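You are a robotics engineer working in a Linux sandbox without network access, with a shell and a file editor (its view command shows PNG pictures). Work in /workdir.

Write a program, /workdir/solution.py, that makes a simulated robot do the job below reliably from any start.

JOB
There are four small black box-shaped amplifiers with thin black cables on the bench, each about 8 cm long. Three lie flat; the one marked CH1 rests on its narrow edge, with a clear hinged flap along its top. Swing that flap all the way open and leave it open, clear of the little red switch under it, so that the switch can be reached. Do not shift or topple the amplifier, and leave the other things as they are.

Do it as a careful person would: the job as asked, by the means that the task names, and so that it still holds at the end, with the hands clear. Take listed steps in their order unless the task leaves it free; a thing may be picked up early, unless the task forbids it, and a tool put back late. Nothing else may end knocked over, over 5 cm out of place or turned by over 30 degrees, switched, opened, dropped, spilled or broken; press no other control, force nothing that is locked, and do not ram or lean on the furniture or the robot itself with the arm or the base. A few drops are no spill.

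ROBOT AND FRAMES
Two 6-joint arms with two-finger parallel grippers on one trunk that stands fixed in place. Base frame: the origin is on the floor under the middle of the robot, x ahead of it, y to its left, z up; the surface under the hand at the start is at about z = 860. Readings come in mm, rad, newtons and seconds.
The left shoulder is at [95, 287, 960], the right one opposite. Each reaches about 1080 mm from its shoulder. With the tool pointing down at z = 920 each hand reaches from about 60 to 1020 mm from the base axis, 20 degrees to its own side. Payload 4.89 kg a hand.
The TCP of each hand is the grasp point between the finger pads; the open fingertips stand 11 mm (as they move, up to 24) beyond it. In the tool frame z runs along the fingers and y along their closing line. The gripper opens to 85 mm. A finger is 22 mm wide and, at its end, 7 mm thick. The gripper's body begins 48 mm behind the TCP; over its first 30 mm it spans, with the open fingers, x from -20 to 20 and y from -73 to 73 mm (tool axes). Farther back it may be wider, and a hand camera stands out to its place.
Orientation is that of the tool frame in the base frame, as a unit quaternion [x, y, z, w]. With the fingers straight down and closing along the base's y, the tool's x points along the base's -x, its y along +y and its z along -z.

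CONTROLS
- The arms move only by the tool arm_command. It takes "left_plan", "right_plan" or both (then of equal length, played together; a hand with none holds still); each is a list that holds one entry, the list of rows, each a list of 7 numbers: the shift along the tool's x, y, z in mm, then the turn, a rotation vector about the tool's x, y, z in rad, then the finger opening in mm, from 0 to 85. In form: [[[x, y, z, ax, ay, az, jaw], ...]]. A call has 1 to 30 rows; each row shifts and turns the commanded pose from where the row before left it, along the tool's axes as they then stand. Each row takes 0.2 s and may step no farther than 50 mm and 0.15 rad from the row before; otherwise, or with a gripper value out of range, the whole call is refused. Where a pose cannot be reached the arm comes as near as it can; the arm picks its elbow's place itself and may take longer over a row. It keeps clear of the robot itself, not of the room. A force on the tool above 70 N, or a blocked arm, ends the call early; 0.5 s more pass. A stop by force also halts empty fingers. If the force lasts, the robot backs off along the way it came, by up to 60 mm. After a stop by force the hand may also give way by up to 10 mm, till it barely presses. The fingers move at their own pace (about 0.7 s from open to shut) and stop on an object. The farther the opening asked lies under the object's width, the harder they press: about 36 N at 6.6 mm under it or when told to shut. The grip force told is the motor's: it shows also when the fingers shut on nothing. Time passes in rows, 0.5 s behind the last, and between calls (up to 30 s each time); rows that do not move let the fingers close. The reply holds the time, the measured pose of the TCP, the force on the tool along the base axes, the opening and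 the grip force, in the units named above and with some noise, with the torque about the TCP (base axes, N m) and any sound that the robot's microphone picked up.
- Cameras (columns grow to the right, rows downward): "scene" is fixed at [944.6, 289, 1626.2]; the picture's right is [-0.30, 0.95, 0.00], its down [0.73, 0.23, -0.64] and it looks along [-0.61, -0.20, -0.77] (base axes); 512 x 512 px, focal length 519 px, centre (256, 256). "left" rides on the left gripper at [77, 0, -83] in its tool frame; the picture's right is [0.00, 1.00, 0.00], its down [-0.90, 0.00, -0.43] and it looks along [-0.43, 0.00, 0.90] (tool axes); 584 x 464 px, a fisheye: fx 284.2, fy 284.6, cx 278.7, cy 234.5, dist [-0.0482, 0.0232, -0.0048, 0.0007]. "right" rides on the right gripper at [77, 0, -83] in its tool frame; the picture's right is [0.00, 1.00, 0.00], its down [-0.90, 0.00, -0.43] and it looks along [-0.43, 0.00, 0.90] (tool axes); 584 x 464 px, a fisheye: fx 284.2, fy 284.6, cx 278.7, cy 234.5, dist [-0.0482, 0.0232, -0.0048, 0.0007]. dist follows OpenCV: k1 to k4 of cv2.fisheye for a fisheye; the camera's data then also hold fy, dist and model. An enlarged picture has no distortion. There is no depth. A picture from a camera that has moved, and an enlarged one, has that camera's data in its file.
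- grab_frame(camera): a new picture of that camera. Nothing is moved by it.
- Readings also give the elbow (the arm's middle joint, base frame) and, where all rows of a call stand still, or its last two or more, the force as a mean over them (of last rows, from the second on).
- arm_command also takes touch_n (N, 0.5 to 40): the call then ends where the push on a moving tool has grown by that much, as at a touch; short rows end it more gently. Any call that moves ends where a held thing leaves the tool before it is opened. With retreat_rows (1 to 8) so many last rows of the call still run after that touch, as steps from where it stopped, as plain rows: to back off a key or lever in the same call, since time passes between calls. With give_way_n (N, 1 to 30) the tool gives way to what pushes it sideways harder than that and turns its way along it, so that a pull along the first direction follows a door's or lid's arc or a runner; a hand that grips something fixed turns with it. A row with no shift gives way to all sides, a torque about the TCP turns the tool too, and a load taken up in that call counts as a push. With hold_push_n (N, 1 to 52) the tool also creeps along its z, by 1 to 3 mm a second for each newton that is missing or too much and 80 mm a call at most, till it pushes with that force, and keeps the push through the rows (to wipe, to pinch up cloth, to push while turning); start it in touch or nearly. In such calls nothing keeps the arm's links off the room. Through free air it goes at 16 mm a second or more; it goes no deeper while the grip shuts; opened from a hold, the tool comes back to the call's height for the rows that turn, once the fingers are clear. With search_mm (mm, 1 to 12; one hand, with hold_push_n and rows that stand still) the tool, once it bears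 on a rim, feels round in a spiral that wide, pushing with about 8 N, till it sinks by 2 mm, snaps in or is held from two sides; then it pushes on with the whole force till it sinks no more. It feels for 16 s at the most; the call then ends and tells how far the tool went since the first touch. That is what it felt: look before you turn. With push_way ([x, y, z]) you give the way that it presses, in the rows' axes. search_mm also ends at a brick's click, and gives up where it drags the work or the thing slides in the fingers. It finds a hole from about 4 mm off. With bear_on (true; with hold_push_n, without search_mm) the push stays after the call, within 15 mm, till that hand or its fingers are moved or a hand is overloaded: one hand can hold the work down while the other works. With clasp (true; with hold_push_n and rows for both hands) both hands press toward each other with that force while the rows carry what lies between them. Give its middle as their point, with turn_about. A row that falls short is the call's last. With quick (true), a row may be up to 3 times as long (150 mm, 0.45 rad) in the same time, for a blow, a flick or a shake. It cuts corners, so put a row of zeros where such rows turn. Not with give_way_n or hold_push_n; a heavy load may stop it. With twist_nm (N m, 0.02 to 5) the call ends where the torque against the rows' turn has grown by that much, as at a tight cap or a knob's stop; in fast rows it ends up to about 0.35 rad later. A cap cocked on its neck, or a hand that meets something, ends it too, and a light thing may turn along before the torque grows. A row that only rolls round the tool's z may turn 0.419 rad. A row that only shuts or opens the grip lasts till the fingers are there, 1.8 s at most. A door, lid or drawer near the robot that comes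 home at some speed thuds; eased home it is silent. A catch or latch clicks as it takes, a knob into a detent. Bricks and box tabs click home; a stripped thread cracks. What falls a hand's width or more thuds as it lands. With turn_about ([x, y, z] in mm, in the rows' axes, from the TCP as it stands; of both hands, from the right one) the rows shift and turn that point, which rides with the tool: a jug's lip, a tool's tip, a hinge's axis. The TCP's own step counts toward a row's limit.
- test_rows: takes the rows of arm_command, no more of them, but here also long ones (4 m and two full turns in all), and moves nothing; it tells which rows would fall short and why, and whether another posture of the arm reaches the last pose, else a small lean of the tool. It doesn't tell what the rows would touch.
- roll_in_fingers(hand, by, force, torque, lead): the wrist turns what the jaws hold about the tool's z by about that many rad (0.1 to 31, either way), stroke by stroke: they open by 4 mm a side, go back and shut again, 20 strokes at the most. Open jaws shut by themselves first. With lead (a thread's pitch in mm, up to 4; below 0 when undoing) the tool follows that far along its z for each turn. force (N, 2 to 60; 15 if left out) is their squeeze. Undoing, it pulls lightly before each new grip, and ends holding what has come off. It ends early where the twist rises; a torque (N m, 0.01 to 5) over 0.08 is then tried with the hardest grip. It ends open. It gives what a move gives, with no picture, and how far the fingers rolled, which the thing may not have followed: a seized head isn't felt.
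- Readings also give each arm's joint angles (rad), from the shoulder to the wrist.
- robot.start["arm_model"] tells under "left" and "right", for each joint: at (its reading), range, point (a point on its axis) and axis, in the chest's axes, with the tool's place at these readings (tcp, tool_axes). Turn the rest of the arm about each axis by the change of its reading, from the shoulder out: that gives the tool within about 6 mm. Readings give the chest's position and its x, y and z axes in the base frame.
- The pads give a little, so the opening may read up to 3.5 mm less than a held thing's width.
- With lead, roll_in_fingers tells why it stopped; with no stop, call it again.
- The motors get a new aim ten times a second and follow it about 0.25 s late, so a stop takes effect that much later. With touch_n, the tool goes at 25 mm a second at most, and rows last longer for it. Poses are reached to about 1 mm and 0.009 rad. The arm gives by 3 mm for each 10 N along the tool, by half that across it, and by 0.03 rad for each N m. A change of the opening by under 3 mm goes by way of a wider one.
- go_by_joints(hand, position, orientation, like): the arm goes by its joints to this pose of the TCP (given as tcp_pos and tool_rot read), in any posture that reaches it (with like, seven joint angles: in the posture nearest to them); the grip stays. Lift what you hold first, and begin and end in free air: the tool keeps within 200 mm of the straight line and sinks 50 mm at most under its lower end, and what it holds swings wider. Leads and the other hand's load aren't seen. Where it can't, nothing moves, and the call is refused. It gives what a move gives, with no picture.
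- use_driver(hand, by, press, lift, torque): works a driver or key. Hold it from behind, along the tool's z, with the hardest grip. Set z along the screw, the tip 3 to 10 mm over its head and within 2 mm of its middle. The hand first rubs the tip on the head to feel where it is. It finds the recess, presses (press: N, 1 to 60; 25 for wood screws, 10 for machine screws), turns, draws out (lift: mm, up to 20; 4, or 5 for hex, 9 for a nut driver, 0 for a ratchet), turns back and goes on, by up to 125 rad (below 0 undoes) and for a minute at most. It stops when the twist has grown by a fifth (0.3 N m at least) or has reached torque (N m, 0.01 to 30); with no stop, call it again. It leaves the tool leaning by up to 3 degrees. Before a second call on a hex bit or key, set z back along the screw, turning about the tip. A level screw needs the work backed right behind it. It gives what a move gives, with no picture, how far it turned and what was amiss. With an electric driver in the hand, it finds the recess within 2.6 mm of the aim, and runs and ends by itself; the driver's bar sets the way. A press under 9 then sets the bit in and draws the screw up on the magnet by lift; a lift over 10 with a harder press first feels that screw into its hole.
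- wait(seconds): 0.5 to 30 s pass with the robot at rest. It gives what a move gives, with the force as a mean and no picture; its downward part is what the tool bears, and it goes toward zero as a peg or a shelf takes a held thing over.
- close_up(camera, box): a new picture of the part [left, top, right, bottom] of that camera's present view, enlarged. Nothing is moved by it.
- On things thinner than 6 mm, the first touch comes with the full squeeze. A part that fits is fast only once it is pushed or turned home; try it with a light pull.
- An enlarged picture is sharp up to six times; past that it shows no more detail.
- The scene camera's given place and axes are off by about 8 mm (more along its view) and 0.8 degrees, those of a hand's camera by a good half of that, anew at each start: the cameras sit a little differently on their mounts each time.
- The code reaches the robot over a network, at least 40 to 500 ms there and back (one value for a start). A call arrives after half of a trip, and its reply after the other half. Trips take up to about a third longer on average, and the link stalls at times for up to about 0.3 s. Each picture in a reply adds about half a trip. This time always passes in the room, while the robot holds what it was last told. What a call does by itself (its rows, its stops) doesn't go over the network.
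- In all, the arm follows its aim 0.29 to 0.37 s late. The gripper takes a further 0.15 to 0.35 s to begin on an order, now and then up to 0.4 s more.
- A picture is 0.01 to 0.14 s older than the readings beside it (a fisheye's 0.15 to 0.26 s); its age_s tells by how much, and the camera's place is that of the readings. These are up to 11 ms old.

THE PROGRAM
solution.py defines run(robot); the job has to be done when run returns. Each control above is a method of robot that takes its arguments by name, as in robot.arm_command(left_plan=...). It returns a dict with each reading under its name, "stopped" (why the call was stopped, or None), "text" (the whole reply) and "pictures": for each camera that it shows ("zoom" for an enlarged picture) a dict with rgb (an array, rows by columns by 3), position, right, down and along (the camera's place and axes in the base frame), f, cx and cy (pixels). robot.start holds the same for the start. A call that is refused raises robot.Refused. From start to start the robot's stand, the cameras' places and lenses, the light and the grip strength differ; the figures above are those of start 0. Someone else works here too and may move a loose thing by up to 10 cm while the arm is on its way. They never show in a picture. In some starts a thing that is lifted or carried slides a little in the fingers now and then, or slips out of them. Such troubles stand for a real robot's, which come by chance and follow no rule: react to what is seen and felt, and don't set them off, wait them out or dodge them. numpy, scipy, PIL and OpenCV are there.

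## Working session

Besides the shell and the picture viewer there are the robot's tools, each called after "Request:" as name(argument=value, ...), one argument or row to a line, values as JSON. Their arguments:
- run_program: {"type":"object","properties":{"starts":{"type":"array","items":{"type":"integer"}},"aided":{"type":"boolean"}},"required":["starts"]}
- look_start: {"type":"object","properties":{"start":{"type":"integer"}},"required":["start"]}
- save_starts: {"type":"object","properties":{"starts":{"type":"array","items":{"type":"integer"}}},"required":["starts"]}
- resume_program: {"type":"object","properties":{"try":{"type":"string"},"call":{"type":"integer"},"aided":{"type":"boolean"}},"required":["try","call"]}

Start 0 reads:
clock: 0.0
left_tcp_pos: [627.2, 431.1, 1090.7]
left_tool_rot: [0.0, 1.0, 0.0, 0.0]
left_contact_force: [-0.1, -0.1, -0.5]
left_moment: [0.0, 0.02, -0.01]
left_grip_width: 85.5
left_gripper_force: 0.0
left_joint angles: [-0.258, 0.147, 0.0, 1.545, 1.693, 1.571, -0.258]
left_elbow: [121.7, 428.9, 1381.2]
right_tcp_pos: [545.5, -128.2, 1151.3]
right_tool_rot: [0.0, 1.0, 0.0, 0.0]
right_contact_force: [0.5, 0.1, -0.4]
right_moment: [0.05, 0.01, 0.01]
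right_grip_width: 85.5
right_gripper_force: 0.0
right_joint angles: [0.302, 0.138, 0.0, 1.4, 1.539, 1.571, 0.302]
right_elbow: [114.6, -397.1, 1382.4]
chest position: [0.1, -0.1, 960.0]
chest axes: [[1.0, 0.0, 0.0], [0.0, 1.0, 0.0], [0.0, 0.0, 1.0]]
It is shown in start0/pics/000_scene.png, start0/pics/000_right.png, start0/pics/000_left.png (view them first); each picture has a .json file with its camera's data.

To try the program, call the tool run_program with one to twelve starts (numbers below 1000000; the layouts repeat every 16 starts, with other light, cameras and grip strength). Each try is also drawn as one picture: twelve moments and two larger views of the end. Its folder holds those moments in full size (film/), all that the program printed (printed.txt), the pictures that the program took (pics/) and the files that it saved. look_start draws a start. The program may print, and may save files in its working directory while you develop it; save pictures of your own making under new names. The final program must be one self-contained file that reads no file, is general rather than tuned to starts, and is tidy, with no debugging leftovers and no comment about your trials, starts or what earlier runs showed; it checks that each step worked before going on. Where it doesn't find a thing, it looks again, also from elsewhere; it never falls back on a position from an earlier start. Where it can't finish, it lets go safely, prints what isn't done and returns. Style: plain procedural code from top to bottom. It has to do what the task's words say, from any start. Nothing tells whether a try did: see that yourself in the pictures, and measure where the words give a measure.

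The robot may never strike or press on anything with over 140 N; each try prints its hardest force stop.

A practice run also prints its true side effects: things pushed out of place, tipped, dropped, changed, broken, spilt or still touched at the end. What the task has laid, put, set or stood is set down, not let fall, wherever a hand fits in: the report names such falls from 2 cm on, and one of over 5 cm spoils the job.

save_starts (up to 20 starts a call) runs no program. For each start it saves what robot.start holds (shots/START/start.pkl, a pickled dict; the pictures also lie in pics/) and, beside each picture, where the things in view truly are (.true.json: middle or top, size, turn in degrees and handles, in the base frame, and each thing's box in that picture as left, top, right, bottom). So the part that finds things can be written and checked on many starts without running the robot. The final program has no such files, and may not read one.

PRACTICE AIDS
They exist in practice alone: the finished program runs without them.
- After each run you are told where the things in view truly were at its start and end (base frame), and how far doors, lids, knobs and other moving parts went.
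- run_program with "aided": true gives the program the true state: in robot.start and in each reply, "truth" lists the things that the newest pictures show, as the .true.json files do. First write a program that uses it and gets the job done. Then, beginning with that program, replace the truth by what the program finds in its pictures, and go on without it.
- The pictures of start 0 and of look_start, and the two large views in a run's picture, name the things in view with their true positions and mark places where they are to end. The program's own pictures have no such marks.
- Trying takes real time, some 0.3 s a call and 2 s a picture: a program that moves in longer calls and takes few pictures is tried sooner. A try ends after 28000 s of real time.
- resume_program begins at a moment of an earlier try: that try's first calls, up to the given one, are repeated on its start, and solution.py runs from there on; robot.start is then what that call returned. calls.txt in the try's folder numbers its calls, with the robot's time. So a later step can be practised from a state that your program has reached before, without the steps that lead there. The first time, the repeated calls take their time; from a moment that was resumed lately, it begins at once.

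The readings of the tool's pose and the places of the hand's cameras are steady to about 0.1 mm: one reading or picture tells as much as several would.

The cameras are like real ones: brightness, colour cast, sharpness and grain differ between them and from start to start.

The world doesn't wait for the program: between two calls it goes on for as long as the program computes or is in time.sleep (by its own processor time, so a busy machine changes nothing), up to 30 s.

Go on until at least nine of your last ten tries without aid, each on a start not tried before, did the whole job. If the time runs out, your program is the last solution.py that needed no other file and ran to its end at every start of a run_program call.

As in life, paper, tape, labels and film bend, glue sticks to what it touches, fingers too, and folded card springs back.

```bash
cd /workdir; ls -laR . | head -50; cat start0/pics/*.json
```

```text
.:
total 16
drwxr-xr-x  4 agent agent 4096 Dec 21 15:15 .
drwxr-xr-x 22 root  root  4096 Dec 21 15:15 ..
drwxr-xr-x  2 agent agent 4096 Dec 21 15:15 pics
drwxr-xr-x  3 agent agent 4096 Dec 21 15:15 start0

./pics:
total 8
drwxr-xr-x 2 agent agent 4096 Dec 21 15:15 .
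drwxr-xr-x 4 agent agent 4096 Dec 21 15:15 ..

./start0:
total 12
drwxr-xr-x 3 agent agent 4096 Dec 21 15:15 .
drwxr-xr-x 4 agent agent 4096 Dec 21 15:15 ..
drwxr-xr-x 2 agent agent 4096 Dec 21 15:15 pics

./start0/pics:
total 1180
drwxr-xr-x 2 agent agent   4096 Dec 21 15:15 .
drwxr-xr-x 3 agent agent   4096 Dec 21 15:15 ..
-rw-r--r-- 1 agent agent    268 Jan  1  1970 000_left.json
-rw-r--r-- 1 agent agent 352799 Jan  1  1970 000_left.png
-rw-r--r-- 1 agent agent    271 Jan  1  1970 000_right.json
-rw-r--r-- 1 agent agent 414289 Jan  1  1970 000_right.png
-rw-r--r-- 1 agent agent    196 Jan  1  1970 000_scene.json
-rw-r--r-- 1 agent agent 411580 Jan  1  1970 000_scene.png
{"position": [551.7, 431.0, 1174.1], "right": [0.0001, 1.0, 0.0002], "down": [0.903, -0.0001, 0.4298], "along": [0.4298, 0.0001, -0.903], "f": 284.2, "cx": 278.7, "cy": 234.5, "fy": 284.6, "dist": [-0.0482, 0.0232, -0.0048, 0.0007], "model": "fisheye", "age_s": 0.212}{"position": [469.2, -128.1, 1234.2], "right": [-0.0003, 1.0, 0.0001], "down": [0.9031, 0.0002, 0.4294], "along": [0.4294, 0.0002, -0.9031], "f": 284.2, "cx": 278.7, "cy": 234.5, "fy": 284.6, "dist": [-0.0482, 0.0232, -0.0048, 0.0007], "model": "fisheye", "age_s": 0.209}{"position": [944.6, 289.0, 1626.2], "right": [-0.3039, 0.9527, 0.0], "down": [0.7291, 0.2326, -0.6437], "along": [-0.6132, -0.1956, -0.7653], "f": 518.7, "cx": 256.0, "cy": 256.0, "age_s": 0.096}
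```

View /workdir/start0/pics/000_scene.png

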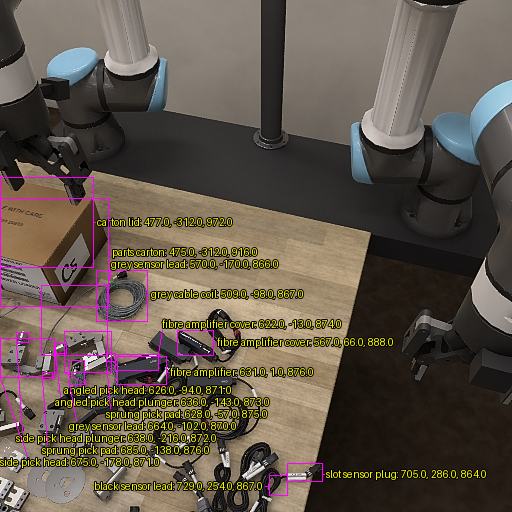

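View /workdir/start0/pics/000_left.png

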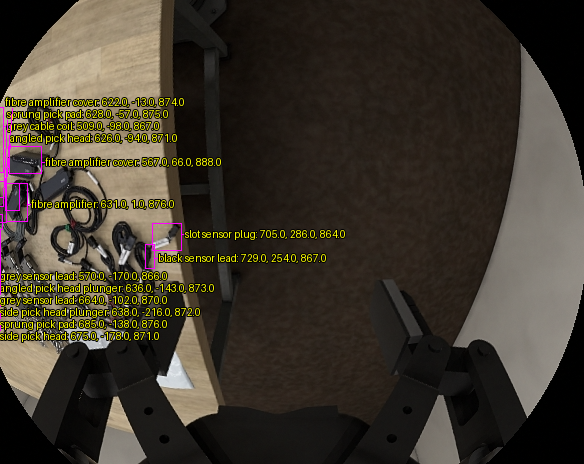

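View /workdir/start0/pics/000_right.png

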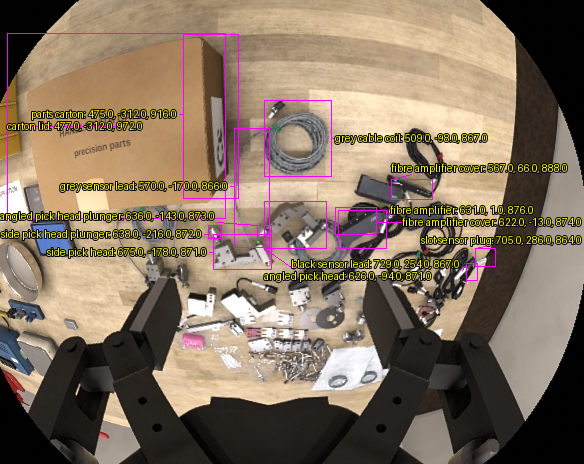

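Request:
save_starts(
  starts=[0,1,2,3,4,5,6,7,8,9,10,11,12,13,14,15],
)

```text
shots/0: start.pkl, pics/000_scene.true.json, pics/000_right.true.json, pics/000_left.true.json
shots/1: start.pkl, pics/000_scene.true.json, pics/000_right.true.json, pics/000_left.true.json
shots/2: start.pkl, pics/000_scene.true.json, pics/000_right.true.json, pics/000_left.true.json
shots/3: start.pkl, pics/000_scene.true.json, pics/000_right.true.json, pics/000_left.true.json
shots/4: start.pkl, pics/000_scene.true.json, pics/000_right.true.json, pics/000_left.true.json
shots/5: start.pkl, pics/000_scene.true.json, pics/000_right.true.json, pics/000_left.true.json
shots/6: start.pkl, pics/000_scene.true.json, pics/000_right.true.json, pics/000_left.true.json
shots/7: start.pkl, pics/000_scene.true.json, pics/000_right.true.json, pics/000_left.true.json
shots/8: start.pkl, pics/000_scene.true.json, pics/000_right.true.json, pics/000_left.true.json
shots/9: start.pkl, pics/000_scene.true.json, pics/000_right.true.json, pics/000_left.true.json
shots/10: start.pkl, pics/000_scene.true.json, pics/000_right.true.json, pics/000_left.true.json
shots/11: start.pkl, pics/000_scene.true.json, pics/000_right.true.json, pics/000_left.true.json
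shots/12: start.pkl, pics/000_scene.true.json, pics/000_right.true.json, pics/000_left.true.json
shots/13: start.pkl, pics/000_scene.true.json, pics/000_right.true.json, pics/000_left.true.json
shots/14: start.pkl, pics/000_scene.true.json, pics/000_right.true.json, pics/000_left.true.json
shots/15: start.pkl, pics/000_scene.true.json, pics/000_right.true.json, pics/000_left.true.json
```

```bash
cd /workdir; ls -R shots/0; cat shots/0/pics/000_right.true.json; echo; python3 -c "
import pickle
d=pickle.load(open('shots/0/start.pkl','rb'))
for k,v in d.items():
    if k=='pictures':
        for c,p in v.items(): print(c,{a:(b if a!='rgb' else b.shape) for a,b in p.items()})
    else: print(k,':',v)
"; nproc; free -g; python3 -V; pip list 2>/dev/null
```

```text
shots/0:
pics
start.pkl

shots/0/pics:
000_left.json
000_left.png
000_left.true.json
000_right.json
000_right.png
000_right.true.json
000_scene.json
000_scene.png
000_scene.true.json
{"time_s": 0.0, "things": [{"name": "fibre amplifier cover", "centre": [567.0, 66.0, 888.0], "handles": [[559.0, 37.0, 888.0]], "moves": "turns", "axis": [-0.97, 0.26, 0.0], "pivot": [576.0, 99.0, 886.0], "now": -0.0, "shut_open": [0.0, 110.0], "box": [391, 179, 432, 199]}, {"name": "carton lid", "centre": [477.0, -312.0, 972.0], "handles": [[559.0, -311.0, 974.0]], "moves": "turns", "axis": [0.02, -1.0, 0.0], "pivot": [394.0, -435.0, 974.0], "now": -0.0, "shut_open": [0.0, 175.0], "box": [7, 33, 225, 218]}, {"name": "slot sensor plug", "centre": [705.0, 286.0, 864.0], "size": [52.0, 16.0, 7.0], "yaw": -55.0, "tilt": 0, "foot_top_z": [860.0, 867.0], "box": [475, 248, 495, 266]}, {"name": "angled pick head", "centre": [626.0, -94.0, 871.0], "size": [69.0, 55.0, 26.0], "yaw": 49.0, "tilt": 8, "foot_top_z": [853.0, 889.0], "box": [264,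 201, 326, 248]}, {"name": "grey cable coil", "centre": [509.0, -98.0, 867.0], "size": [99.0, 82.0, 13.0], "yaw": -10.0, "tilt": 0, "foot_top_z": [860.0, 873.0], "box": [264, 100, 331, 176]}, {"name": "grey sensor lead", "centre": [570.0, -170.0, 866.0], "corners": [[505.0, -155.0, 865.0], [658.0, -162.0, 879.0], [658.0, -162.0, 879.0], [495.0, -135.0, 867.0]], "top_z": 879.0, "box": [234, 128, 269, 247]}, {"name": "angled pick head plunger", "centre": [636.0, -143.0, 873.0], "handles": [[641.0, -148.0, 873.0]], "moves": "slides", "axis": [-0.71, 0.71, 0.0], "now": -0.0, "shut_open": [0.0, 5.0], "box": [257, 225, 271, 237]}, {"name": "sprung pick pad", "centre": [628.0, -57.0, 875.0], "moves": "slides", "axis": [0.73, -0.68, -0.01], "now": -0.0, "shut_open": [0.0, 3.0]}, {"name": "black sensor lead", "centre": [729.0, 254.0, 867.0], "corners": [[714.0, 264.0, 863.0], [747.0, 247.0, 867.0], [747.0, 247.0, 867.0], [714.0, 264.0, 863.0]], "top_z": 869.0, "box": [466, 263, 477, 280]}, {"name": "grey sensor lead", "centre": [664.0, -102.0, 870.0], "corners": [[650.0, -100.0, 874.0], [677.0, -104.0, 866.0], [683.0, -93.0, 864.0], [645.0, -92.0, 875.0]], "top_z": 875.0}, {"name": "side pick head plunger", "centre": [638.0, -216.0, 872.0], "handles": [[631.0, -219.0, 872.0]], "moves": "slides", "axis": [0.94, 0.35, 0.0], "now": -0.0, "shut_open": [0.0, 5.0], "box": [208, 225, 221, 238]}, {"name": "sprung pick pad", "centre": [685.0, -138.0, 876.0], "moves": "slides", "axis": [-0.87, -0.5, 0.0], "now": -0.0, "shut_open": [0.0, 3.0]}, {"name": "fibre amplifier cover", "centre": [622.0, -13.0, 874.0], "handles": [[639.0, -38.0, 873.0]], "moves": "turns", "axis": [0.03, 0.06, -1.0], "pivot": [605.0, 17.0, 876.0], "now": 0.0, "shut_open": [0.0, 110.0], "box": [335, 207, 376, 234]}, {"name":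 "side pick head", "centre": [675.0, -178.0, 871.0], "size": [85.0, 42.0, 23.0], "yaw": -89.0, "tilt": 0, "foot_top_z": [860.0, 883.0], "box": [213, 234, 271, 269]}, {"name": "parts carton", "centre": [475.0, -312.0, 916.0], "size": [242.0, 166.0, 112.0], "yaw": 91.0, "tilt": 0, "foot_top_z": [860.0, 972.0], "box": [183, 34, 238, 198]}, {"name": "fibre amplifier", "centre": [631.0, 1.0, 876.0], "size": [76.0, 25.0, 10.0], "yaw": 124.0, "tilt": 4, "foot_top_z": [869.0, 883.0], "box": [338, 210, 386, 248]}]}
stopped : None
text : clock: 0.0
left_tcp_pos: [627.2, 431.1, 1090.7]
left_tool_rot: [0.0, 1.0, 0.0, 0.0]
left_contact_force: [-0.1, -0.1, -0.5]
left_moment: [0.0, 0.02, -0.01]
left_grip_width: 85.5
left_gripper_force: 0.0
left_joint angles: [-0.258, 0.147, 0.0, 1.545, 1.693, 1.571, -0.258]
left_elbow: [121.7, 428.9, 1381.2]
right_tcp_pos: [545.5, -128.2, 1151.3]
right_tool_rot: [0.0, 1.0, 0.0, 0.0]
right_contact_force: [0.5, 0.1, -0.4]
right_moment: [0.05, 0.01, 0.01]
right_grip_width: 85.5
right_gripper_force: 0.0
right_joint angles: [0.302, 0.138, 0.0, 1.4, 1.539, 1.571, 0.302]
right_elbow: [114.6, -397.1, 1382.4]
chest position: [0.1, -0.1, 960.0]
chest axes: [[1.0, 0.0, 0.0], [0.0, 1.0, 0.0], [0.0, 0.0, 1.0]]
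clock : 0.0
left_tcp_pos : [627.2, 431.1, 1090.7]
left_tool_rot : [0.0, 1.0, 0.0, 0.0]
left_contact_force : [-0.1, -0.1, -0.5]
left_moment : [0.0, 0.02, -0.01]
left_grip_width : 85.5
left_gripper_force : 0.0
left_joint angles : [-0.258, 0.147, 0.0, 1.545, 1.693, 1.571, -0.258]
left_elbow : [121.7, 428.9, 1381.2]
right_tcp_pos : [545.5, -128.2, 1151.3]
right_tool_rot : [0.0, 1.0, 0.0, 0.0]
right_contact_force : [0.5, 0.1, -0.4]
right_moment : [0.05, 0.01, 0.01]
right_grip_width : 85.5
right_gripper_force : 0.0
right_joint angles : [0.302, 0.138, 0.0, 1.4, 1.539, 1.571, 0.302]
right_elbow : [114.6, -397.1, 1382.4]
chest position : [0.1, -0.1, 960.0]
chest axes : [[1.0, 0.0, 0.0], [0.0, 1.0, 0.0], [0.0, 0.0, 1.0]]
scene {'position': array([ 944.6,  289. , 1626.2]), 'right': array([-0.3039,  0.9527,  0.    ]), 'down': array([ 0.7291,  0.2326, -0.6437]), 'along': array([-0.6132, -0.1956, -0.7653]), 'f': 518.7, 'cx': 256.0, 'cy': 256.0, 'age_s': 0.096, 'rgb': (512, 512, 3)}
right {'position': array([ 469.2, -128.1, 1234.2]), 'right': array([-3.e-04,  1.e+00,  1.e-04]), 'down': array([9.031e-01, 2.000e-04, 4.294e-01]), 'along': array([ 4.294e-01,  2.000e-04, -9.031e-01]), 'f': 284.2, 'cx': 278.7, 'cy': 234.5, 'fy': 284.6, 'dist': array([-0.0482,  0.0232, -0.0048,  0.0007]), 'model': 'fisheye', 'age_s': 0.209, 'rgb': (464, 584, 3)}
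left {'position': array([ 551.7,  431. , 1174.1]), 'right': array([1.e-04, 1.e+00, 2.e-04]), 'down': array([ 9.030e-01, -1.000e-04,  4.298e-01]), 'along': array([ 4.298e-01,  1.000e-04, -9.030e-01]), 'f': 284.2, 'cx': 278.7, 'cy': 234.5, 'fy': 284.6, 'dist': array([-0.0482,  0.0232, -0.0048,  0.0007]), 'model': 'fisheye', 'age_s': 0.212, 'rgb': (464, 584, 3)}
arm_model : {'left': {'at': [-0.25796, 0.14696, 0.0, 1.54549, 1.69245, 1.5708, -0.25813], 'range': [[-2.96706, 2.96706], [-1.65806, 1.95477], [0.0, 0.0], [0.03491, 2.86234], [-1.15192, 4.76475], [-2.96706, 2.96706], [-3.05433, 3.05433]], 'point': [[60.0, 420.0, 0.0], [95.2, 286.6, 0.0], [95.2, 286.6, 0.0], [122.0, 429.1, 420.4], [498.2, 528.4, 372.9], [530.6, 405.6, 372.9], [627.3, 431.1, 272.9]], 'axis': [[0.0, 0.0, -1.0], [-0.2551, 0.9669, 0.0], [0.0, 0.0, 0.0], [-0.2551, 0.9669, 0.0], [0.2551, -0.9669, 0.0], [0.9669, 0.2551, 0.0001], [-0.0001, 0.0, 1.0]], 'slides': [False, False, False, False, False, False, False], 'tcp': [627.3, 431.1, 130.8], 'tool_axes': [[-1.0, 0.0001, -0.0001], [0.0001, 1.0, 0.0], [0.0001, 0.0, -1.0]]}, 'right': {'at': [0.30229, 0.13858, 0.0, 1.40028, 1.53886, 1.5708, 0.30212], 'range': [[-2.96706, 2.96706], [-1.65806, 1.95477], [0.0, 0.0], [0.03491, 2.86234], [-1.15192, 4.76475], [-2.96706, 2.96706], [-3.05433, 3.05433]], 'point': [[60.0, -420.0, 0.0], [18.9, -288.3, 0.0], [18.9, -288.3, 0.0], [114.0, -395.8, 420.9], [488.0, -279.2, 433.4], [450.2, -158.0, 433.4], [545.7, -128.2, 333.4]], 'axis': [[0.0, 0.0, 1.0], [-0.2976, 0.9547, 0.0], [0.0, 0.0, 0.0], [-0.2976, 0.9547, 0.0], [0.2976, -0.9547, 0.0], [-0.9547, -0.2976, 0.0001], [-0.0001, 0.0, -1.0]], 'slides': [False, False, False, False, False, False, False], 'tcp': [545.7, -128.2, 191.3], 'tool_axes': [[-1.0, 0.0, 0.0001], [0.0, 1.0, 0.0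], [-0.0001, 0.0, -1.0]]}}
2
               total        used        free      shared  buff/cache   available
Mem:               3           0           3           0           0           3
Swap:              0           0           0
Python 3.13.15
```

```bash
cd /workdir; python3 -c "
import pickle,json,numpy as np
for s in range(16):
    d=pickle.load(open(f'shots/{s}/start.pkl','rb'))
    print(s,d['left_tcp_pos'],d['right_tcp_pos'],d['pictures']['scene']['position'],d['pictures']['scene']['along'], d['chest position'])
    seen=set()
    for c in ['scene','left','right']:
        for t in json.load(open(f'shots/{s}/pics/000_{c}.true.json'))['things']:
            if 'amplif' in t['name']:
                k=(t['name'],tuple(t['centre']))
                if k in seen: continue
                seen.add(k)
                print('   ',c,{a:b for a,b in t.items() if a not in ('moves','shut_open')})
"
python3 -c "
import cv2,scipy,numpy,PIL;print(cv2.__version__,scipy.__version__,numpy.__version__,PIL.__version__)
import importlib
for m in ['torch','sklearn','matplotlib','skimage','numba','mujoco','jax']:
    try: importlib.import_module(m); print(m,'ok')
    except Exception as e: print(m,'no')
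"; which gcc g++ cc
```

```text
0 [627.2, 431.1, 1090.7] [545.5, -128.2, 1151.3] [ 944.6  289.  1626.2] [-0.6132 -0.1956 -0.7653] [0.1, -0.1, 960.0]
    scene {'name': 'fibre amplifier cover', 'centre': [567.0, 66.0, 888.0], 'handles': [[559.0, 37.0, 888.0]], 'axis': [-0.97, 0.26, 0.0], 'pivot': [576.0, 99.0, 886.0], 'now': -0.0, 'box': [177, 330, 213, 355]}
    scene {'name': 'fibre amplifier cover', 'centre': [622.0, -13.0, 874.0], 'handles': [[639.0, -38.0, 873.0]], 'axis': [0.03, 0.06, -1.0], 'pivot': [605.0, 17.0, 876.0], 'now': 0.0, 'box': [115, 354, 158, 370]}
    scene {'name': 'fibre amplifier', 'centre': [631.0, 1.0, 876.0], 'size': [76.0, 25.0, 10.0], 'yaw': 124.0, 'tilt': 4, 'foot_top_z': [869.0, 883.0], 'box': [117, 356, 166, 384]}
1 [504.7, 243.8, 1129.8] [506.6, -239.9, 1179.5] [1016.   457.4 1854.1] [-0.5026 -0.428  -0.7512] [0.1, 0.1, 959.9]
    scene {'name': 'fibre amplifier cover', 'centre': [617.0, 16.0, 888.0], 'handles': [[609.0, -13.0, 888.0]], 'axis': [-0.97, 0.26, 0.0], 'pivot': [626.0, 49.0, 886.0], 'now': -0.0, 'box': [185, 356, 212, 389]}
    scene {'name': 'fibre amplifier', 'centre': [663.0, 62.0, 867.0], 'size': [76.0, 25.0, 10.0], 'yaw': 108.0, 'tilt': 7, 'foot_top_z': [860.0, 873.0], 'box': [175, 400, 224, 429]}
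    scene {'name': 'fibre amplifier', 'centre': [619.0, 22.0, 872.0], 'size': [76.0, 10.0, 25.0], 'yaw': 75.0, 'tilt': 0, 'foot_top_z': [860.0, 885.0], 'box': [186, 362, 216, 399]}
2 [531.7, 177.1, 1114.2] [609.2, -283.0, 1122.0] [ 925.3   30.9 1599. ] [-0.5887 -0.1357 -0.7969] [0.0, -0.1, 960.1]
    scene {'name': 'fibre amplifier cover', 'centre': [617.0, -34.0, 888.0], 'handles': [[609.0, -63.0, 888.0]], 'axis': [-0.97, 0.26, 0.0], 'pivot': [626.0, -1.0, 886.0], 'now': -0.0, 'box': [234, 369, 280, 397]}
3 [492.4, 267.9, 1146.8] [464.0, -97.7, 1157.7] [1291.    40.6 1581.5] [-0.8286  0.0454 -0.558 ] [-0.1, 0.1, 959.8]
    scene {'name': 'fibre amplifier cover', 'centre': [567.0, 66.0, 888.0], 'handles': [[559.0, 37.0, 888.0]], 'axis': [-0.97, 0.26, 0.0], 'pivot': [576.0, 99.0, 886.0], 'now': -0.0, 'box': [209, 370, 258, 383]}
    scene {'name': 'fibre amplifier cover', 'centre': [622.0, -13.0, 874.0], 'handles': [[639.0, -38.0, 873.0]], 'axis': [0.03, 0.06, -1.0], 'pivot': [605.0, 17.0, 876.0], 'now': 0.0, 'box': [153, 401, 197, 431]}
    scene {'name': 'fibre amplifier', 'centre': [577.0, 29.0, 865.0], 'size': [76.0, 25.0, 10.0], 'yaw': 76.0, 'tilt': 0, 'foot_top_z': [860.0, 870.0], 'box': [178, 383, 234, 406]}
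    scene {'name': 'fibre amplifier cover', 'centre': [590.0, 20.0, 865.0], 'handles': [[583.0, -11.0, 865.0]], 'axis': [0.0, 0.0, 1.0], 'pivot': [597.0, 53.0, 865.0], 'now': 0.0, 'box': [176, 395, 225, 409]}
4 [553.8, 260.5, 1181.6] [524.5, -197.3, 1125.5] [ 987.4 -233.6 1482.9] [-0.6765  0.3678 -0.638 ] [0.1, -0.2, 960.0]
    scene {'name': 'fibre amplifier cover', 'centre': [617.0, 17.0, 888.0], 'handles': [[609.0, -13.0, 888.0]], 'axis': [-0.97, 0.26, 0.0], 'pivot': [626.0, 50.0, 886.0], 'now': -0.0, 'box': [269, 388, 326, 406]}
    scene {'name': 'fibre amplifier cover', 'centre': [672.0, -62.0, 874.0], 'handles': [[690.0, -88.0, 873.0]], 'axis': [0.03, 0.06, -1.0], 'pivot': [655.0, -33.0, 876.0], 'now': 0.0, 'box': [246, 440, 277, 495]}
    scene {'name': 'fibre amplifier', 'centre': [627.0, -21.0, 865.0], 'size': [76.0, 25.0, 10.0], 'yaw': 76.0, 'tilt': 0, 'foot_top_z': [860.0, 870.0], 'box': [241, 411, 306, 440]}
    scene {'name': 'fibre amplifier', 'centre': [681.0, -49.0, 876.0], 'size': [76.0, 25.0, 10.0], 'yaw': 124.0, 'tilt': 4, 'foot_top_z': [869.0, 883.0], 'box': [250, 437, 297, 503]}
    scene {'name': 'fibre amplifier cover', 'centre': [640.0, -30.0, 865.0], 'handles': [[633.0, -60.0, 865.0]], 'axis': [0.0, 0.0, 1.0], 'pivot': [647.0, 3.0, 865.0], 'now': 0.0, 'box': [244, 428, 300, 447]}
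5 [543.6, 136.9, 1162.8] [474.1, -299.3, 1175.5] [1014.3 -137.4 1497.9] [-0.736   0.0838 -0.6718] [0.1, -0.2, 959.9]
    scene {'name': 'fibre amplifier cover', 'centre': [617.0, -34.0, 888.0], 'handles': [[609.0, -63.0, 888.0]], 'axis': [-0.97, 0.26, 0.0], 'pivot': [626.0, -1.0, 886.0], 'now': -0.0, 'box': [276, 386, 331, 400]}
    scene {'name': 'fibre amplifier', 'centre': [619.0, -28.0, 872.0], 'size': [76.0, 10.0, 25.0], 'yaw': 75.0, 'tilt': 0, 'foot_top_z': [860.0, 885.0], 'box': [278, 394, 338, 411]}
    scene {'name': 'fibre amplifier', 'centre': [663.0, 12.0, 867.0], 'size': [76.0, 25.0, 10.0], 'yaw': 108.0, 'tilt': 7, 'foot_top_z': [860.0, 873.0], 'box': [314, 412, 374, 449]}
    scene {'name': 'fibre amplifier cover', 'centre': [679.0, 11.0, 868.0], 'handles': [[689.0, -18.0, 868.0]], 'axis': [-0.12, -0.04, 0.99], 'pivot': [667.0, 43.0, 868.0], 'now': -0.0, 'box': [323, 427, 372, 454]}
6 [488.5, 274.7, 1139.8] [538.2, -156.7, 1165.7] [1004.4 -189.7 1389.3] [-0.7804  0.3412 -0.524 ] [0.0, -0.0, 960.2]
    scene {'name': 'fibre amplifier cover', 'centre': [567.0, 66.0, 888.0], 'handles': [[559.0, 37.0, 888.0]], 'axis': [-0.97, 0.26, 0.0], 'pivot': [576.0, 99.0, 886.0], 'now': -0.0, 'box': [268, 401, 334, 418]}
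    scene {'name': 'fibre amplifier cover', 'centre': [622.0, -13.0, 874.0], 'handles': [[639.0, -38.0, 873.0]], 'axis': [0.03, 0.06, -1.0], 'pivot': [605.0, 17.0, 876.0], 'now': 0.0, 'box': [233, 455, 273, 512]}
7 [525.9, 194.1, 1103.6] [513.8, -224.0, 1169.1] [ 870.8 -281.5 1547. ] [-0.5673  0.3748 -0.7333] [-0.2, -0.0, 960.1]
    scene {'name': 'fibre amplifier cover', 'centre': [617.0, 16.0, 888.0], 'handles': [[609.0, -13.0, 888.0]], 'axis': [-0.97, 0.26, 0.0], 'pivot': [626.0, 49.0, 886.0], 'now': -0.0, 'box': [345, 408, 408, 435]}
    scene {'name': 'fibre amplifier', 'centre': [619.0, 22.0, 872.0], 'size': [76.0, 10.0, 25.0], 'yaw': 75.0, 'tilt': 0, 'foot_top_z': [860.0, 885.0], 'box': [345, 410, 416, 446]}
    scene {'name': 'fibre amplifier', 'centre': [663.0, 62.0, 867.0], 'size': [76.0, 25.0, 10.0], 'yaw': 108.0, 'tilt': 7, 'foot_top_z': [860.0, 873.0], 'box': [408, 414, 460, 477]}
    scene {'name': 'fibre amplifier cover', 'centre': [679.0, 61.0, 868.0], 'handles': [[689.0, 32.0, 868.0]], 'axis': [-0.12, -0.04, 0.99], 'pivot': [667.0, 93.0, 868.0], 'now': -0.0, 'box': [428, 427, 464, 480]}
8 [602.4, 218.6, 1125.1] [482.0, -286.0, 1133.0] [ 886.8 -499.6 1437.7] [-0.5387  0.6302 -0.5591] [0.1, -0.1, 960.0]
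    scene {'name': 'fibre amplifier cover', 'centre': [617.0, -34.0, 888.0], 'handles': [[609.0, -63.0, 888.0]], 'axis': [-0.97, 0.26, 0.0], 'pivot': [626.0, -1.0, 886.0], 'now': -0.0, 'box': [319, 381, 370, 413]}
9 [566.6, 289.1, 1128.3] [529.9, -182.1, 1158.9] [ 160.7 -313.2 1546.6] [ 0.5822  0.4848 -0.6527] [0.1, -0.1, 959.8]
    scene {'name': 'fibre amplifier cover', 'centre': [617.0, 16.0, 888.0], 'handles': [[609.0, -13.0, 888.0]], 'axis': [-0.97, 0.26, 0.0], 'pivot': [626.0, 49.0, 886.0], 'now': -0.0, 'box': [259, 354, 298, 394]}
    scene {'name': 'fibre amplifier cover', 'centre': [672.0, -63.0, 874.0], 'handles': [[689.0, -88.0, 873.0]], 'axis': [0.03, 0.06, -1.0], 'pivot': [655.0, -33.0, 876.0], 'now': 0.0, 'box': [328, 380, 385, 392]}
10 [537.4, 159.3, 1175.5] [587.0, -306.2, 1151.2] [1082.1  380.5 1802.4] [-0.525  -0.4324 -0.7331] [-0.1, 0.1, 959.9]
    scene {'name': 'fibre amplifier cover', 'centre': [617.0, -33.0, 888.0], 'handles': [[609.0, -63.0, 888.0]], 'axis': [-0.97, 0.26, 0.0], 'pivot': [626.0, 0.0, 886.0], 'now': -0.0, 'box': [227, 342, 257, 374]}
11 [611.2, 270.9, 1104.2] [513.4, -224.8, 1166.0] [ 864.8 -259.8 1592.5] [-0.502   0.3954 -0.7692] [-0.1, -0.0, 960.0]
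    scene {'name': 'fibre amplifier cover', 'centre': [617.0, 16.0, 888.0], 'handles': [[609.0, -13.0, 888.0]], 'axis': [-0.97, 0.26, 0.0], 'pivot': [626.0, 49.0, 886.0], 'now': -0.0, 'box': [281, 375, 329, 399]}
    scene {'name': 'fibre amplifier', 'centre': [663.0, 62.0, 867.0], 'size': [76.0, 25.0, 10.0], 'yaw': 108.0, 'tilt': 7, 'foot_top_z': [860.0, 873.0], 'box': [330, 376, 368, 426]}
    scene {'name': 'fibre amplifier cover', 'centre': [679.0, 61.0, 868.0], 'handles': [[689.0, 32.0, 868.0]], 'axis': [-0.12, -0.04, 0.99], 'pivot': [667.0, 93.0, 868.0], 'now': -0.0, 'box': [346, 386, 371, 428]}
12 [529.2, 184.5, 1141.9] [656.0, -339.3, 1085.4] [ 890.9 -445.9 1563.4] [-0.458   0.5033 -0.7328] [-0.2, -0.1, 960.1]
    scene {'name': 'fibre amplifier cover', 'centre': [617.0, -33.0, 888.0], 'handles': [[609.0, -63.0, 888.0]], 'axis': [-0.97, 0.26, 0.0], 'pivot': [626.0, 0.0, 886.0], 'now': -0.0, 'box': [298, 316, 348, 347]}
13 [532.0, 294.8, 1173.6] [519.9, -209.2, 1156.5] [ 994.6  339.7 1474.6] [-0.6945 -0.3789 -0.6116] [0.0, -0.0, 960.1]
    scene {'name': 'fibre amplifier cover', 'centre': [617.0, 16.0, 888.0], 'handles': [[609.0, -13.0, 888.0]], 'axis': [-0.97, 0.26, 0.0], 'pivot': [626.0, 49.0, 886.0], 'now': -0.0, 'box': [153, 371, 194, 406]}
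    scene {'name': 'fibre amplifier cover', 'centre': [672.0, -63.0, 874.0], 'handles': [[689.0, -88.0, 873.0]], 'axis': [0.03, 0.06, -1.0], 'pivot': [655.0, -33.0, 876.0], 'now': 0.0, 'box': [67, 394, 124, 404]}
    scene {'name': 'fibre amplifier', 'centre': [681.0, -49.0, 876.0], 'size': [76.0, 25.0, 10.0], 'yaw': 124.0, 'tilt': 4, 'foot_top_z': [869.0, 883.0], 'box': [65, 397, 132, 423]}
    scene {'name': 'fibre amplifier', 'centre': [627.0, -21.0, 865.0], 'size': [76.0, 25.0, 10.0], 'yaw': 76.0, 'tilt': 0, 'foot_top_z': [860.0, 870.0], 'box': [120, 370, 168, 414]}
    scene {'name': 'fibre amplifier cover', 'centre': [640.0, -30.0, 865.0], 'handles': [[633.0, -61.0, 865.0]], 'axis': [0.0, 0.0, 1.0], 'pivot': [647.0, 3.0, 865.0], 'now': 0.0, 'box': [117, 380, 152, 415]}
14 [461.3, 110.2, 1171.8] [608.6, -385.4, 1168.8] [1203.5 -238.  1863.9] [-0.6508  0.0819 -0.7549] [-0.2, 0.1, 960.0]
    scene {'name': 'fibre amplifier cover', 'centre': [617.0, -33.0, 888.0], 'handles': [[609.0, -63.0, 888.0]], 'axis': [-0.97, 0.26, 0.0], 'pivot': [626.0, 0.0, 886.0], 'now': -0.0, 'box': [315, 370, 358, 381]}
15 [538.1, 155.7, 1159.0] [636.8, -404.7, 1115.2] [1035.7  -79.4 1579.9] [-0.6869 -0.0684 -0.7235] [0.0, 0.2, 960.1]
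    scene {'name': 'fibre amplifier cover', 'centre': [617.0, -34.0, 888.0], 'handles': [[609.0, -63.0, 888.0]], 'axis': [-0.97, 0.26, 0.0], 'pivot': [626.0, -1.0, 886.0], 'now': -0.0, 'box': [284, 359, 324, 377]}
4.12.0 1.16.1 2.3.5 12.3.0
torch no
sklearn no
matplotlib no
skimage no
numba no
mujoco ok
jax nowhich: no gcc in (/usr/local/sbin:/usr/local/bin:/usr/sbin:/usr/bin:/sbin:/bin)
which: no g++ in (/usr/local/sbin:/usr/local/bin:/usr/sbin:/usr/bin:/sbin:/bin)
which: no cc in (/usr/local/sbin:/usr/local/bin:/usr/sbin:/usr/bin:/sbin:/bin)
```

```bash
cd /workdir; python3 -c "
import cv2,numpy as np
for c in ['scene','right','left']:
    ims=[cv2.imread(f'shots/{s}/pics/000_{c}.png') for s in range(16)]
    m=np.vstack([np.hstack(ims[i*4:i*4+4]) for i in range(4)])
    cv2.imwrite(f'pics/m_{c}.png',m)
"
```

```text
(no output)
```

View /workdir/pics/m_scene.png

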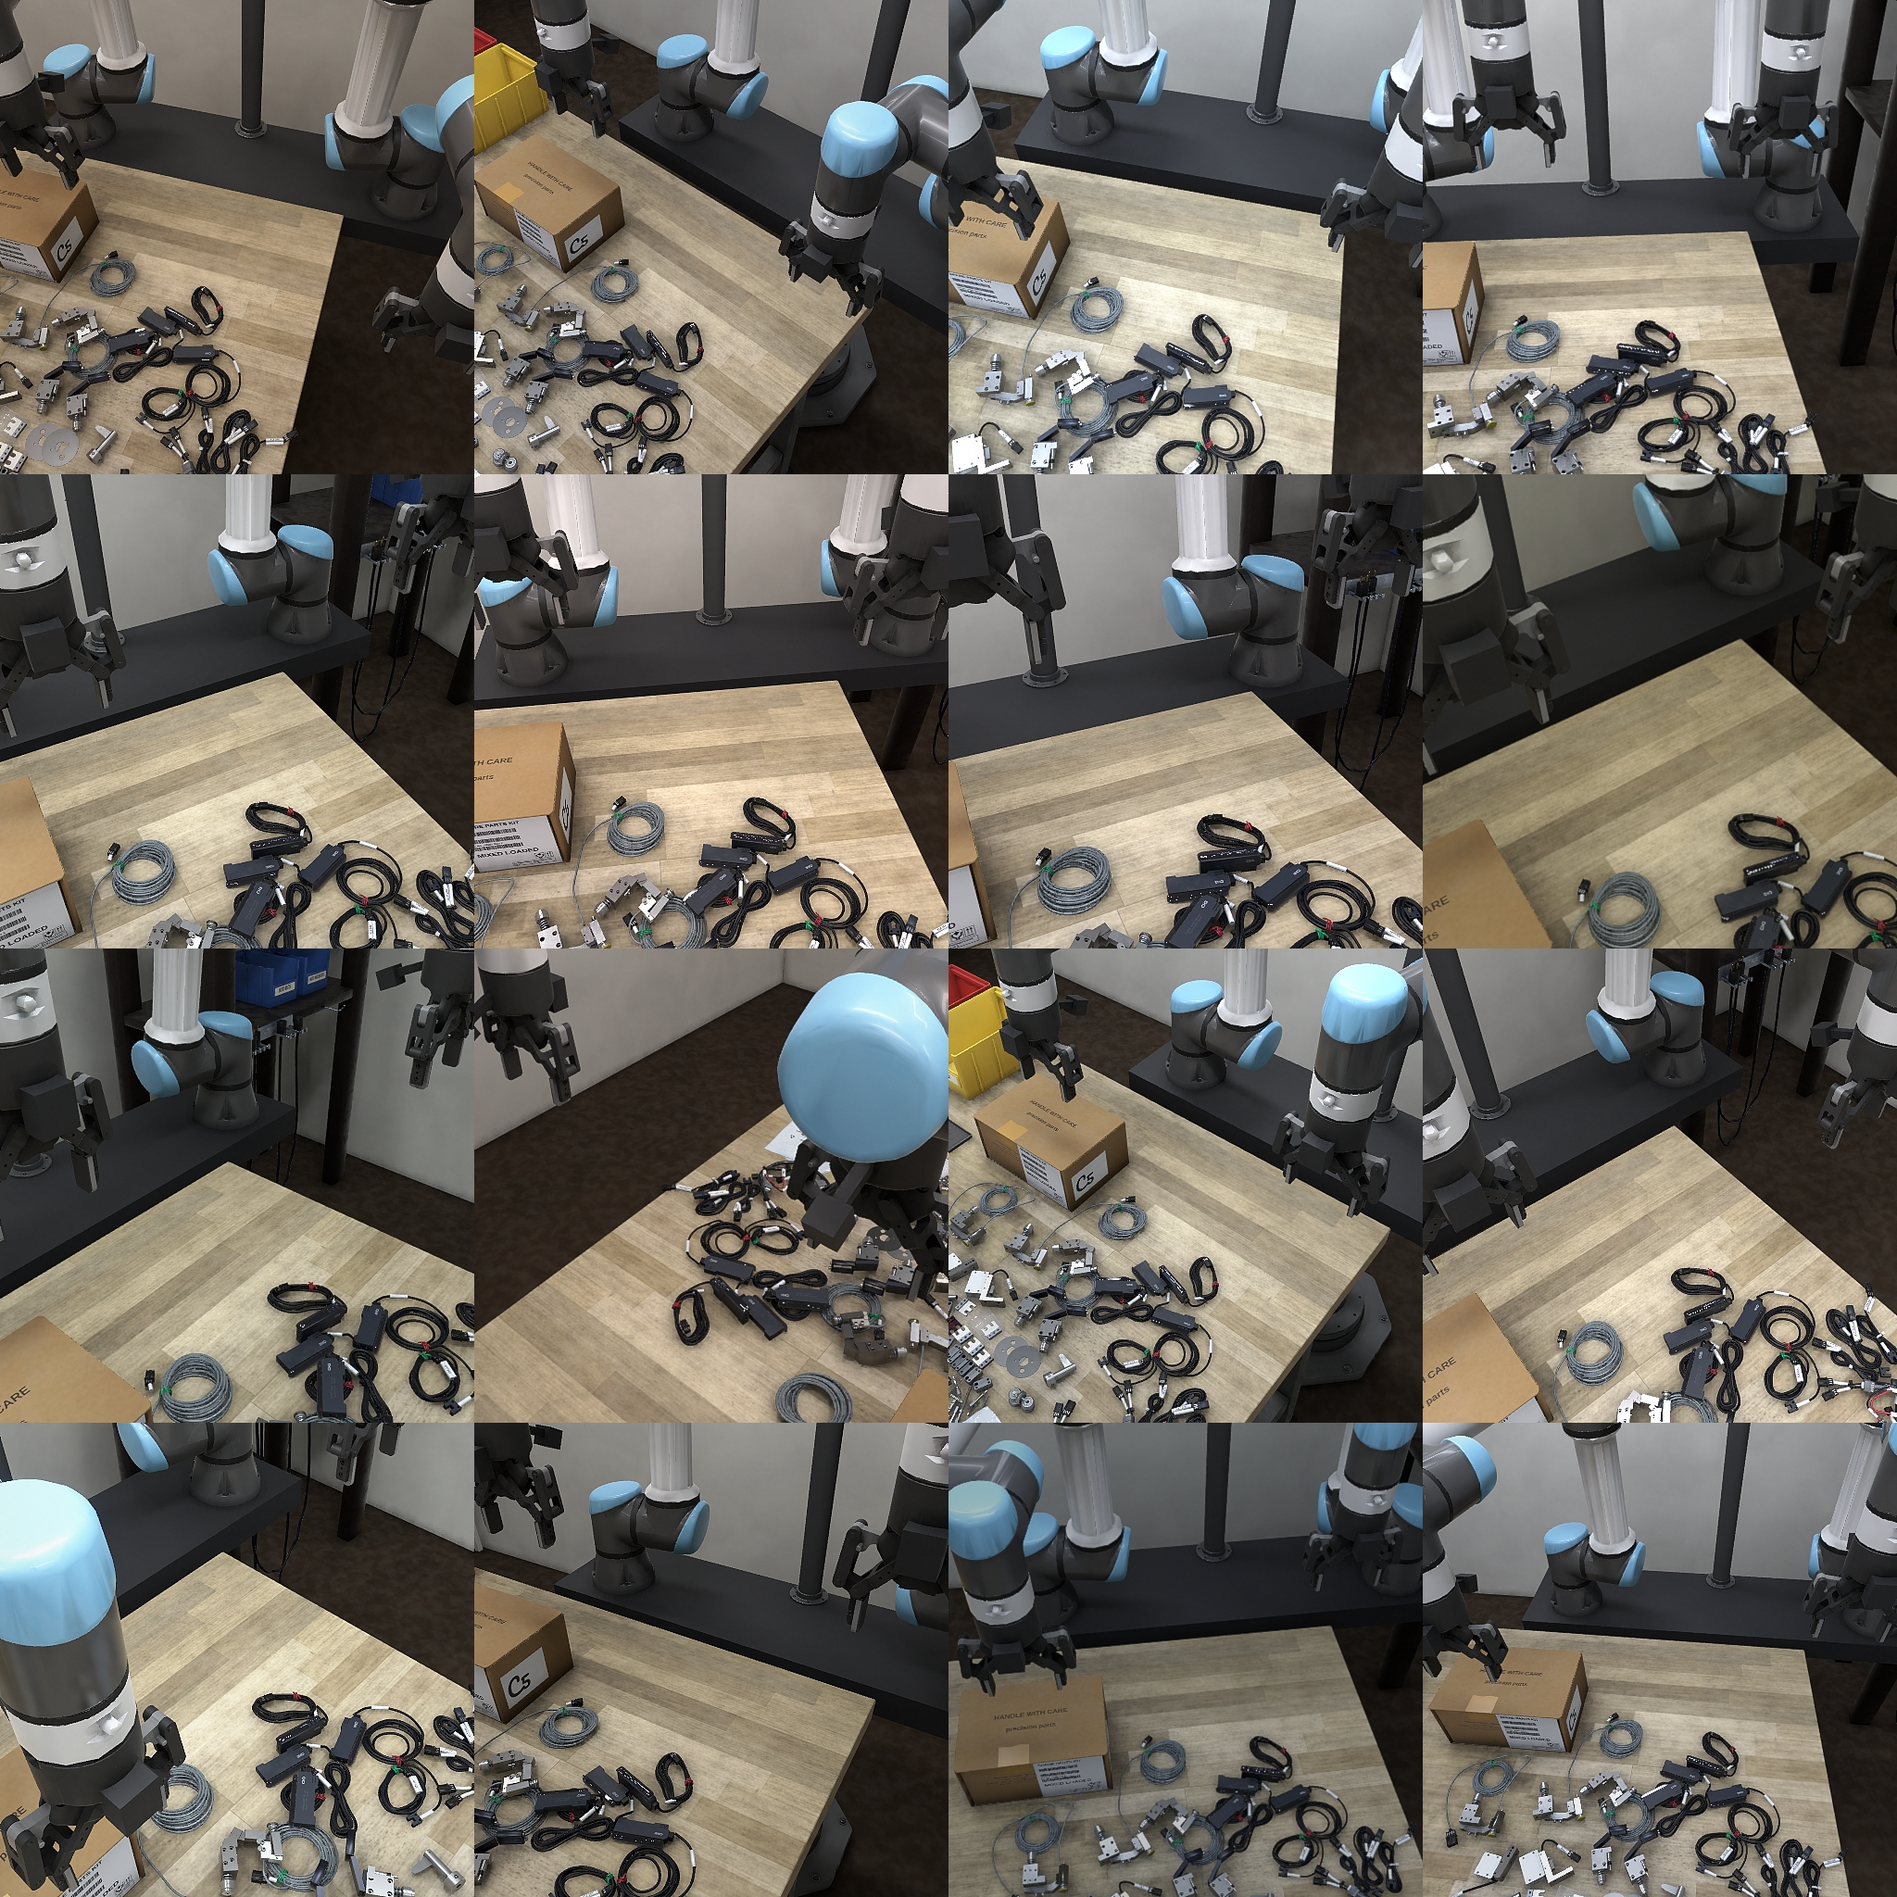

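```bash
mkdir -p /workdir/dev; cd /workdir; cat > dev/lib.py <<'EOF'
import numpy as np, cv2, pickle, json
from scipy.spatial.transform import Rotation as Rot

def unit(v):
    v=np.asarray(v,float); return v/np.linalg.norm(v)

def frame(z,y):
    z=unit(z); y=np.asarray(y,float); y=unit(y-z*(y@z)); return np.column_stack([np.cross(y,z),y,z])

class S: pass
st=S()
def init(robot):
    st.robot=robot; st.r=robot.start
    st.cmd={h:(np.array(robot.start[h+'_tcp_pos'],float),Rot.from_quat(robot.start[h+'_tool_rot']).as_matrix()) for h in('left','right')}
    st.jaw={h:min(85.0,float(robot.start[h+'_grip_width'])) for h in('left','right')}
def meas(h,r=None):
    r=r or st.r
    return np.array(r[h+'_tcp_pos'],float),Rot.from_quat(r[h+'_tool_rot']).as_matrix()
def rows_to(p0,R0,p1,R1,jaw,step=40,astep=0.14):
    rv=Rot.from_matrix(R0.T@R1).as_rotvec()
    n=max(1,int(np.ceil(max(np.linalg.norm(p1-p0)/step,np.linalg.norm(rv)/astep))))
    rows=[];R=R0
    for i in range(n):
        rows.append([*(R.T@((p1-p0)/n)),*(rv/n),jaw]); R=R@Rot.from_rotvec(rv/n).as_matrix()
    return [[float(x) for x in r] for r in rows]
def move(h,p,R=None,jaw=None,step=40,astep=0.14,**kw):
    p0,R0=st.cmd[h]
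    if R is None: R=R0
    if jaw is None: jaw=st.jaw[h]
    p=np.asarray(p,float)
    rows=rows_to(p0,R0,p,R,jaw,step,astep)
    for i in range(0,len(rows),30):
        st.r=st.robot.arm_command(**{h+'_plan':[rows[i:i+30]]},**kw)
        if st.r['stopped']: break
    st.jaw[h]=jaw
    st.cmd[h]=(p,R) if not st.r['stopped'] else meas(h)
    pm,Rm=meas(h)
    print(h,'t',st.r['clock'],'aim',np.round(p,1),'err',np.round(pm-p,1),'aerr',round(float(Rot.from_matrix(R.T@Rm).magnitude()),3),'F',st.r[h+'_contact_force'],'w',st.r[h+'_grip_width'],st.r[h+'_gripper_force'],st.r['stopped'])
    return st.r
CAM_P=np.array([77.,0,-83]); CAM_A=unit([-0.4298,0,0.903])
def view_pose(target,look,dist,right):
    look=unit(look); right=np.asarray(right,float); right=unit(right-look*(right@look)); down=np.cross(look,right)
    C=np.column_stack([right,down,look])
    Ct=np.column_stack([[0,1,0],np.cross(CAM_A,[0,1,0]),CAM_A])
    R=C@Ct.T
    return np.asarray(target)-look*dist-R@CAM_P,R
def project(pic,P):
    P=np.atleast_2d(P)-np.array(pic['position'])
    x,y,z=P@np.array(pic['right']),P@np.array(pic['down']),P@np.array(pic['along'])
    if pic.get('model')=='fisheye':
        r=np.hypot(x,y)+1e-9; th=np.arctan2(r,z); k=pic['dist']
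        d=th*(1+k[0]*th**2+k[1]*th**4+k[2]*th**6+k[3]*th**8)
        return np.column_stack([pic['cx']+pic['f']*d*x/r,pic['cy']+pic['fy']*d*y/r])
    return np.column_stack([pic['cx']+pic['f']*x/z,pic['cy']+pic.get('fy',pic['f'])*y/z])
def zoom(cam,P,half_mm):
    pic=st.robot.grab_frame(camera=cam)['pictures'][cam]
    c=project(pic,P)[0]; h=half_mm*pic['f']/np.linalg.norm(np.array(P)-pic['position'])
    H,W=pic['rgb'].shape[:2]
    box=[int(max(0,c[0]-h)),int(max(0,c[1]-h)),int(min(W,c[0]+h)),int(min(H,c[1]+h))]
    r=st.robot.close_up(camera=cam,box=box)
    return r['pictures']['zoom']
def true_cover(r):
    for t in r.get('truth',[]):
        if t['name']=='fibre amplifier cover' and abs(t['axis'][2])<0.5: return t
EOF
cat > dev/e1.py <<'EOF'
def run(robot):
    init(robot)
    print(type(robot.start.get('truth')), str(robot.start.get('truth'))[:300])
    piv=np.array([576.,99,886]); u=unit([-0.26,-0.966,0]); n=np.cross([0,0,1],u)
    c=piv+u*30; c[2]=880
    Z=np.array([0,0,1.])
    p,R=view_pose(c,[0.1,0,-1],190,[0,1,0])
    move('right',p,R)
    print(st.r['text']); print(st.r['pictures'].keys())
    z=zoom('right',c,55); print({k:(v if k!='rgb' else v.shape) for k,v in z.items()})
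    zoom('right',c+u*22,25); zoom('right',c-u*22,25)
    p,R=view_pose(c,n*1.0-Z*0.7,200,-u)
    move('right',p,R)
    zoom('right',c,55);zoom('right',c+u*22,25); zoom('right',c-u*22,25)
    p,R=view_pose(c,-u*1.0-Z*0.8,200,-n)
    move('right',p+Z*30,R); move('right',p,R)
    zoom('right',c,55);zoom('right',c+u*30,25)
EOF
cat dev/lib.py dev/e1.py > solution.py
```

```text
(no output)
```

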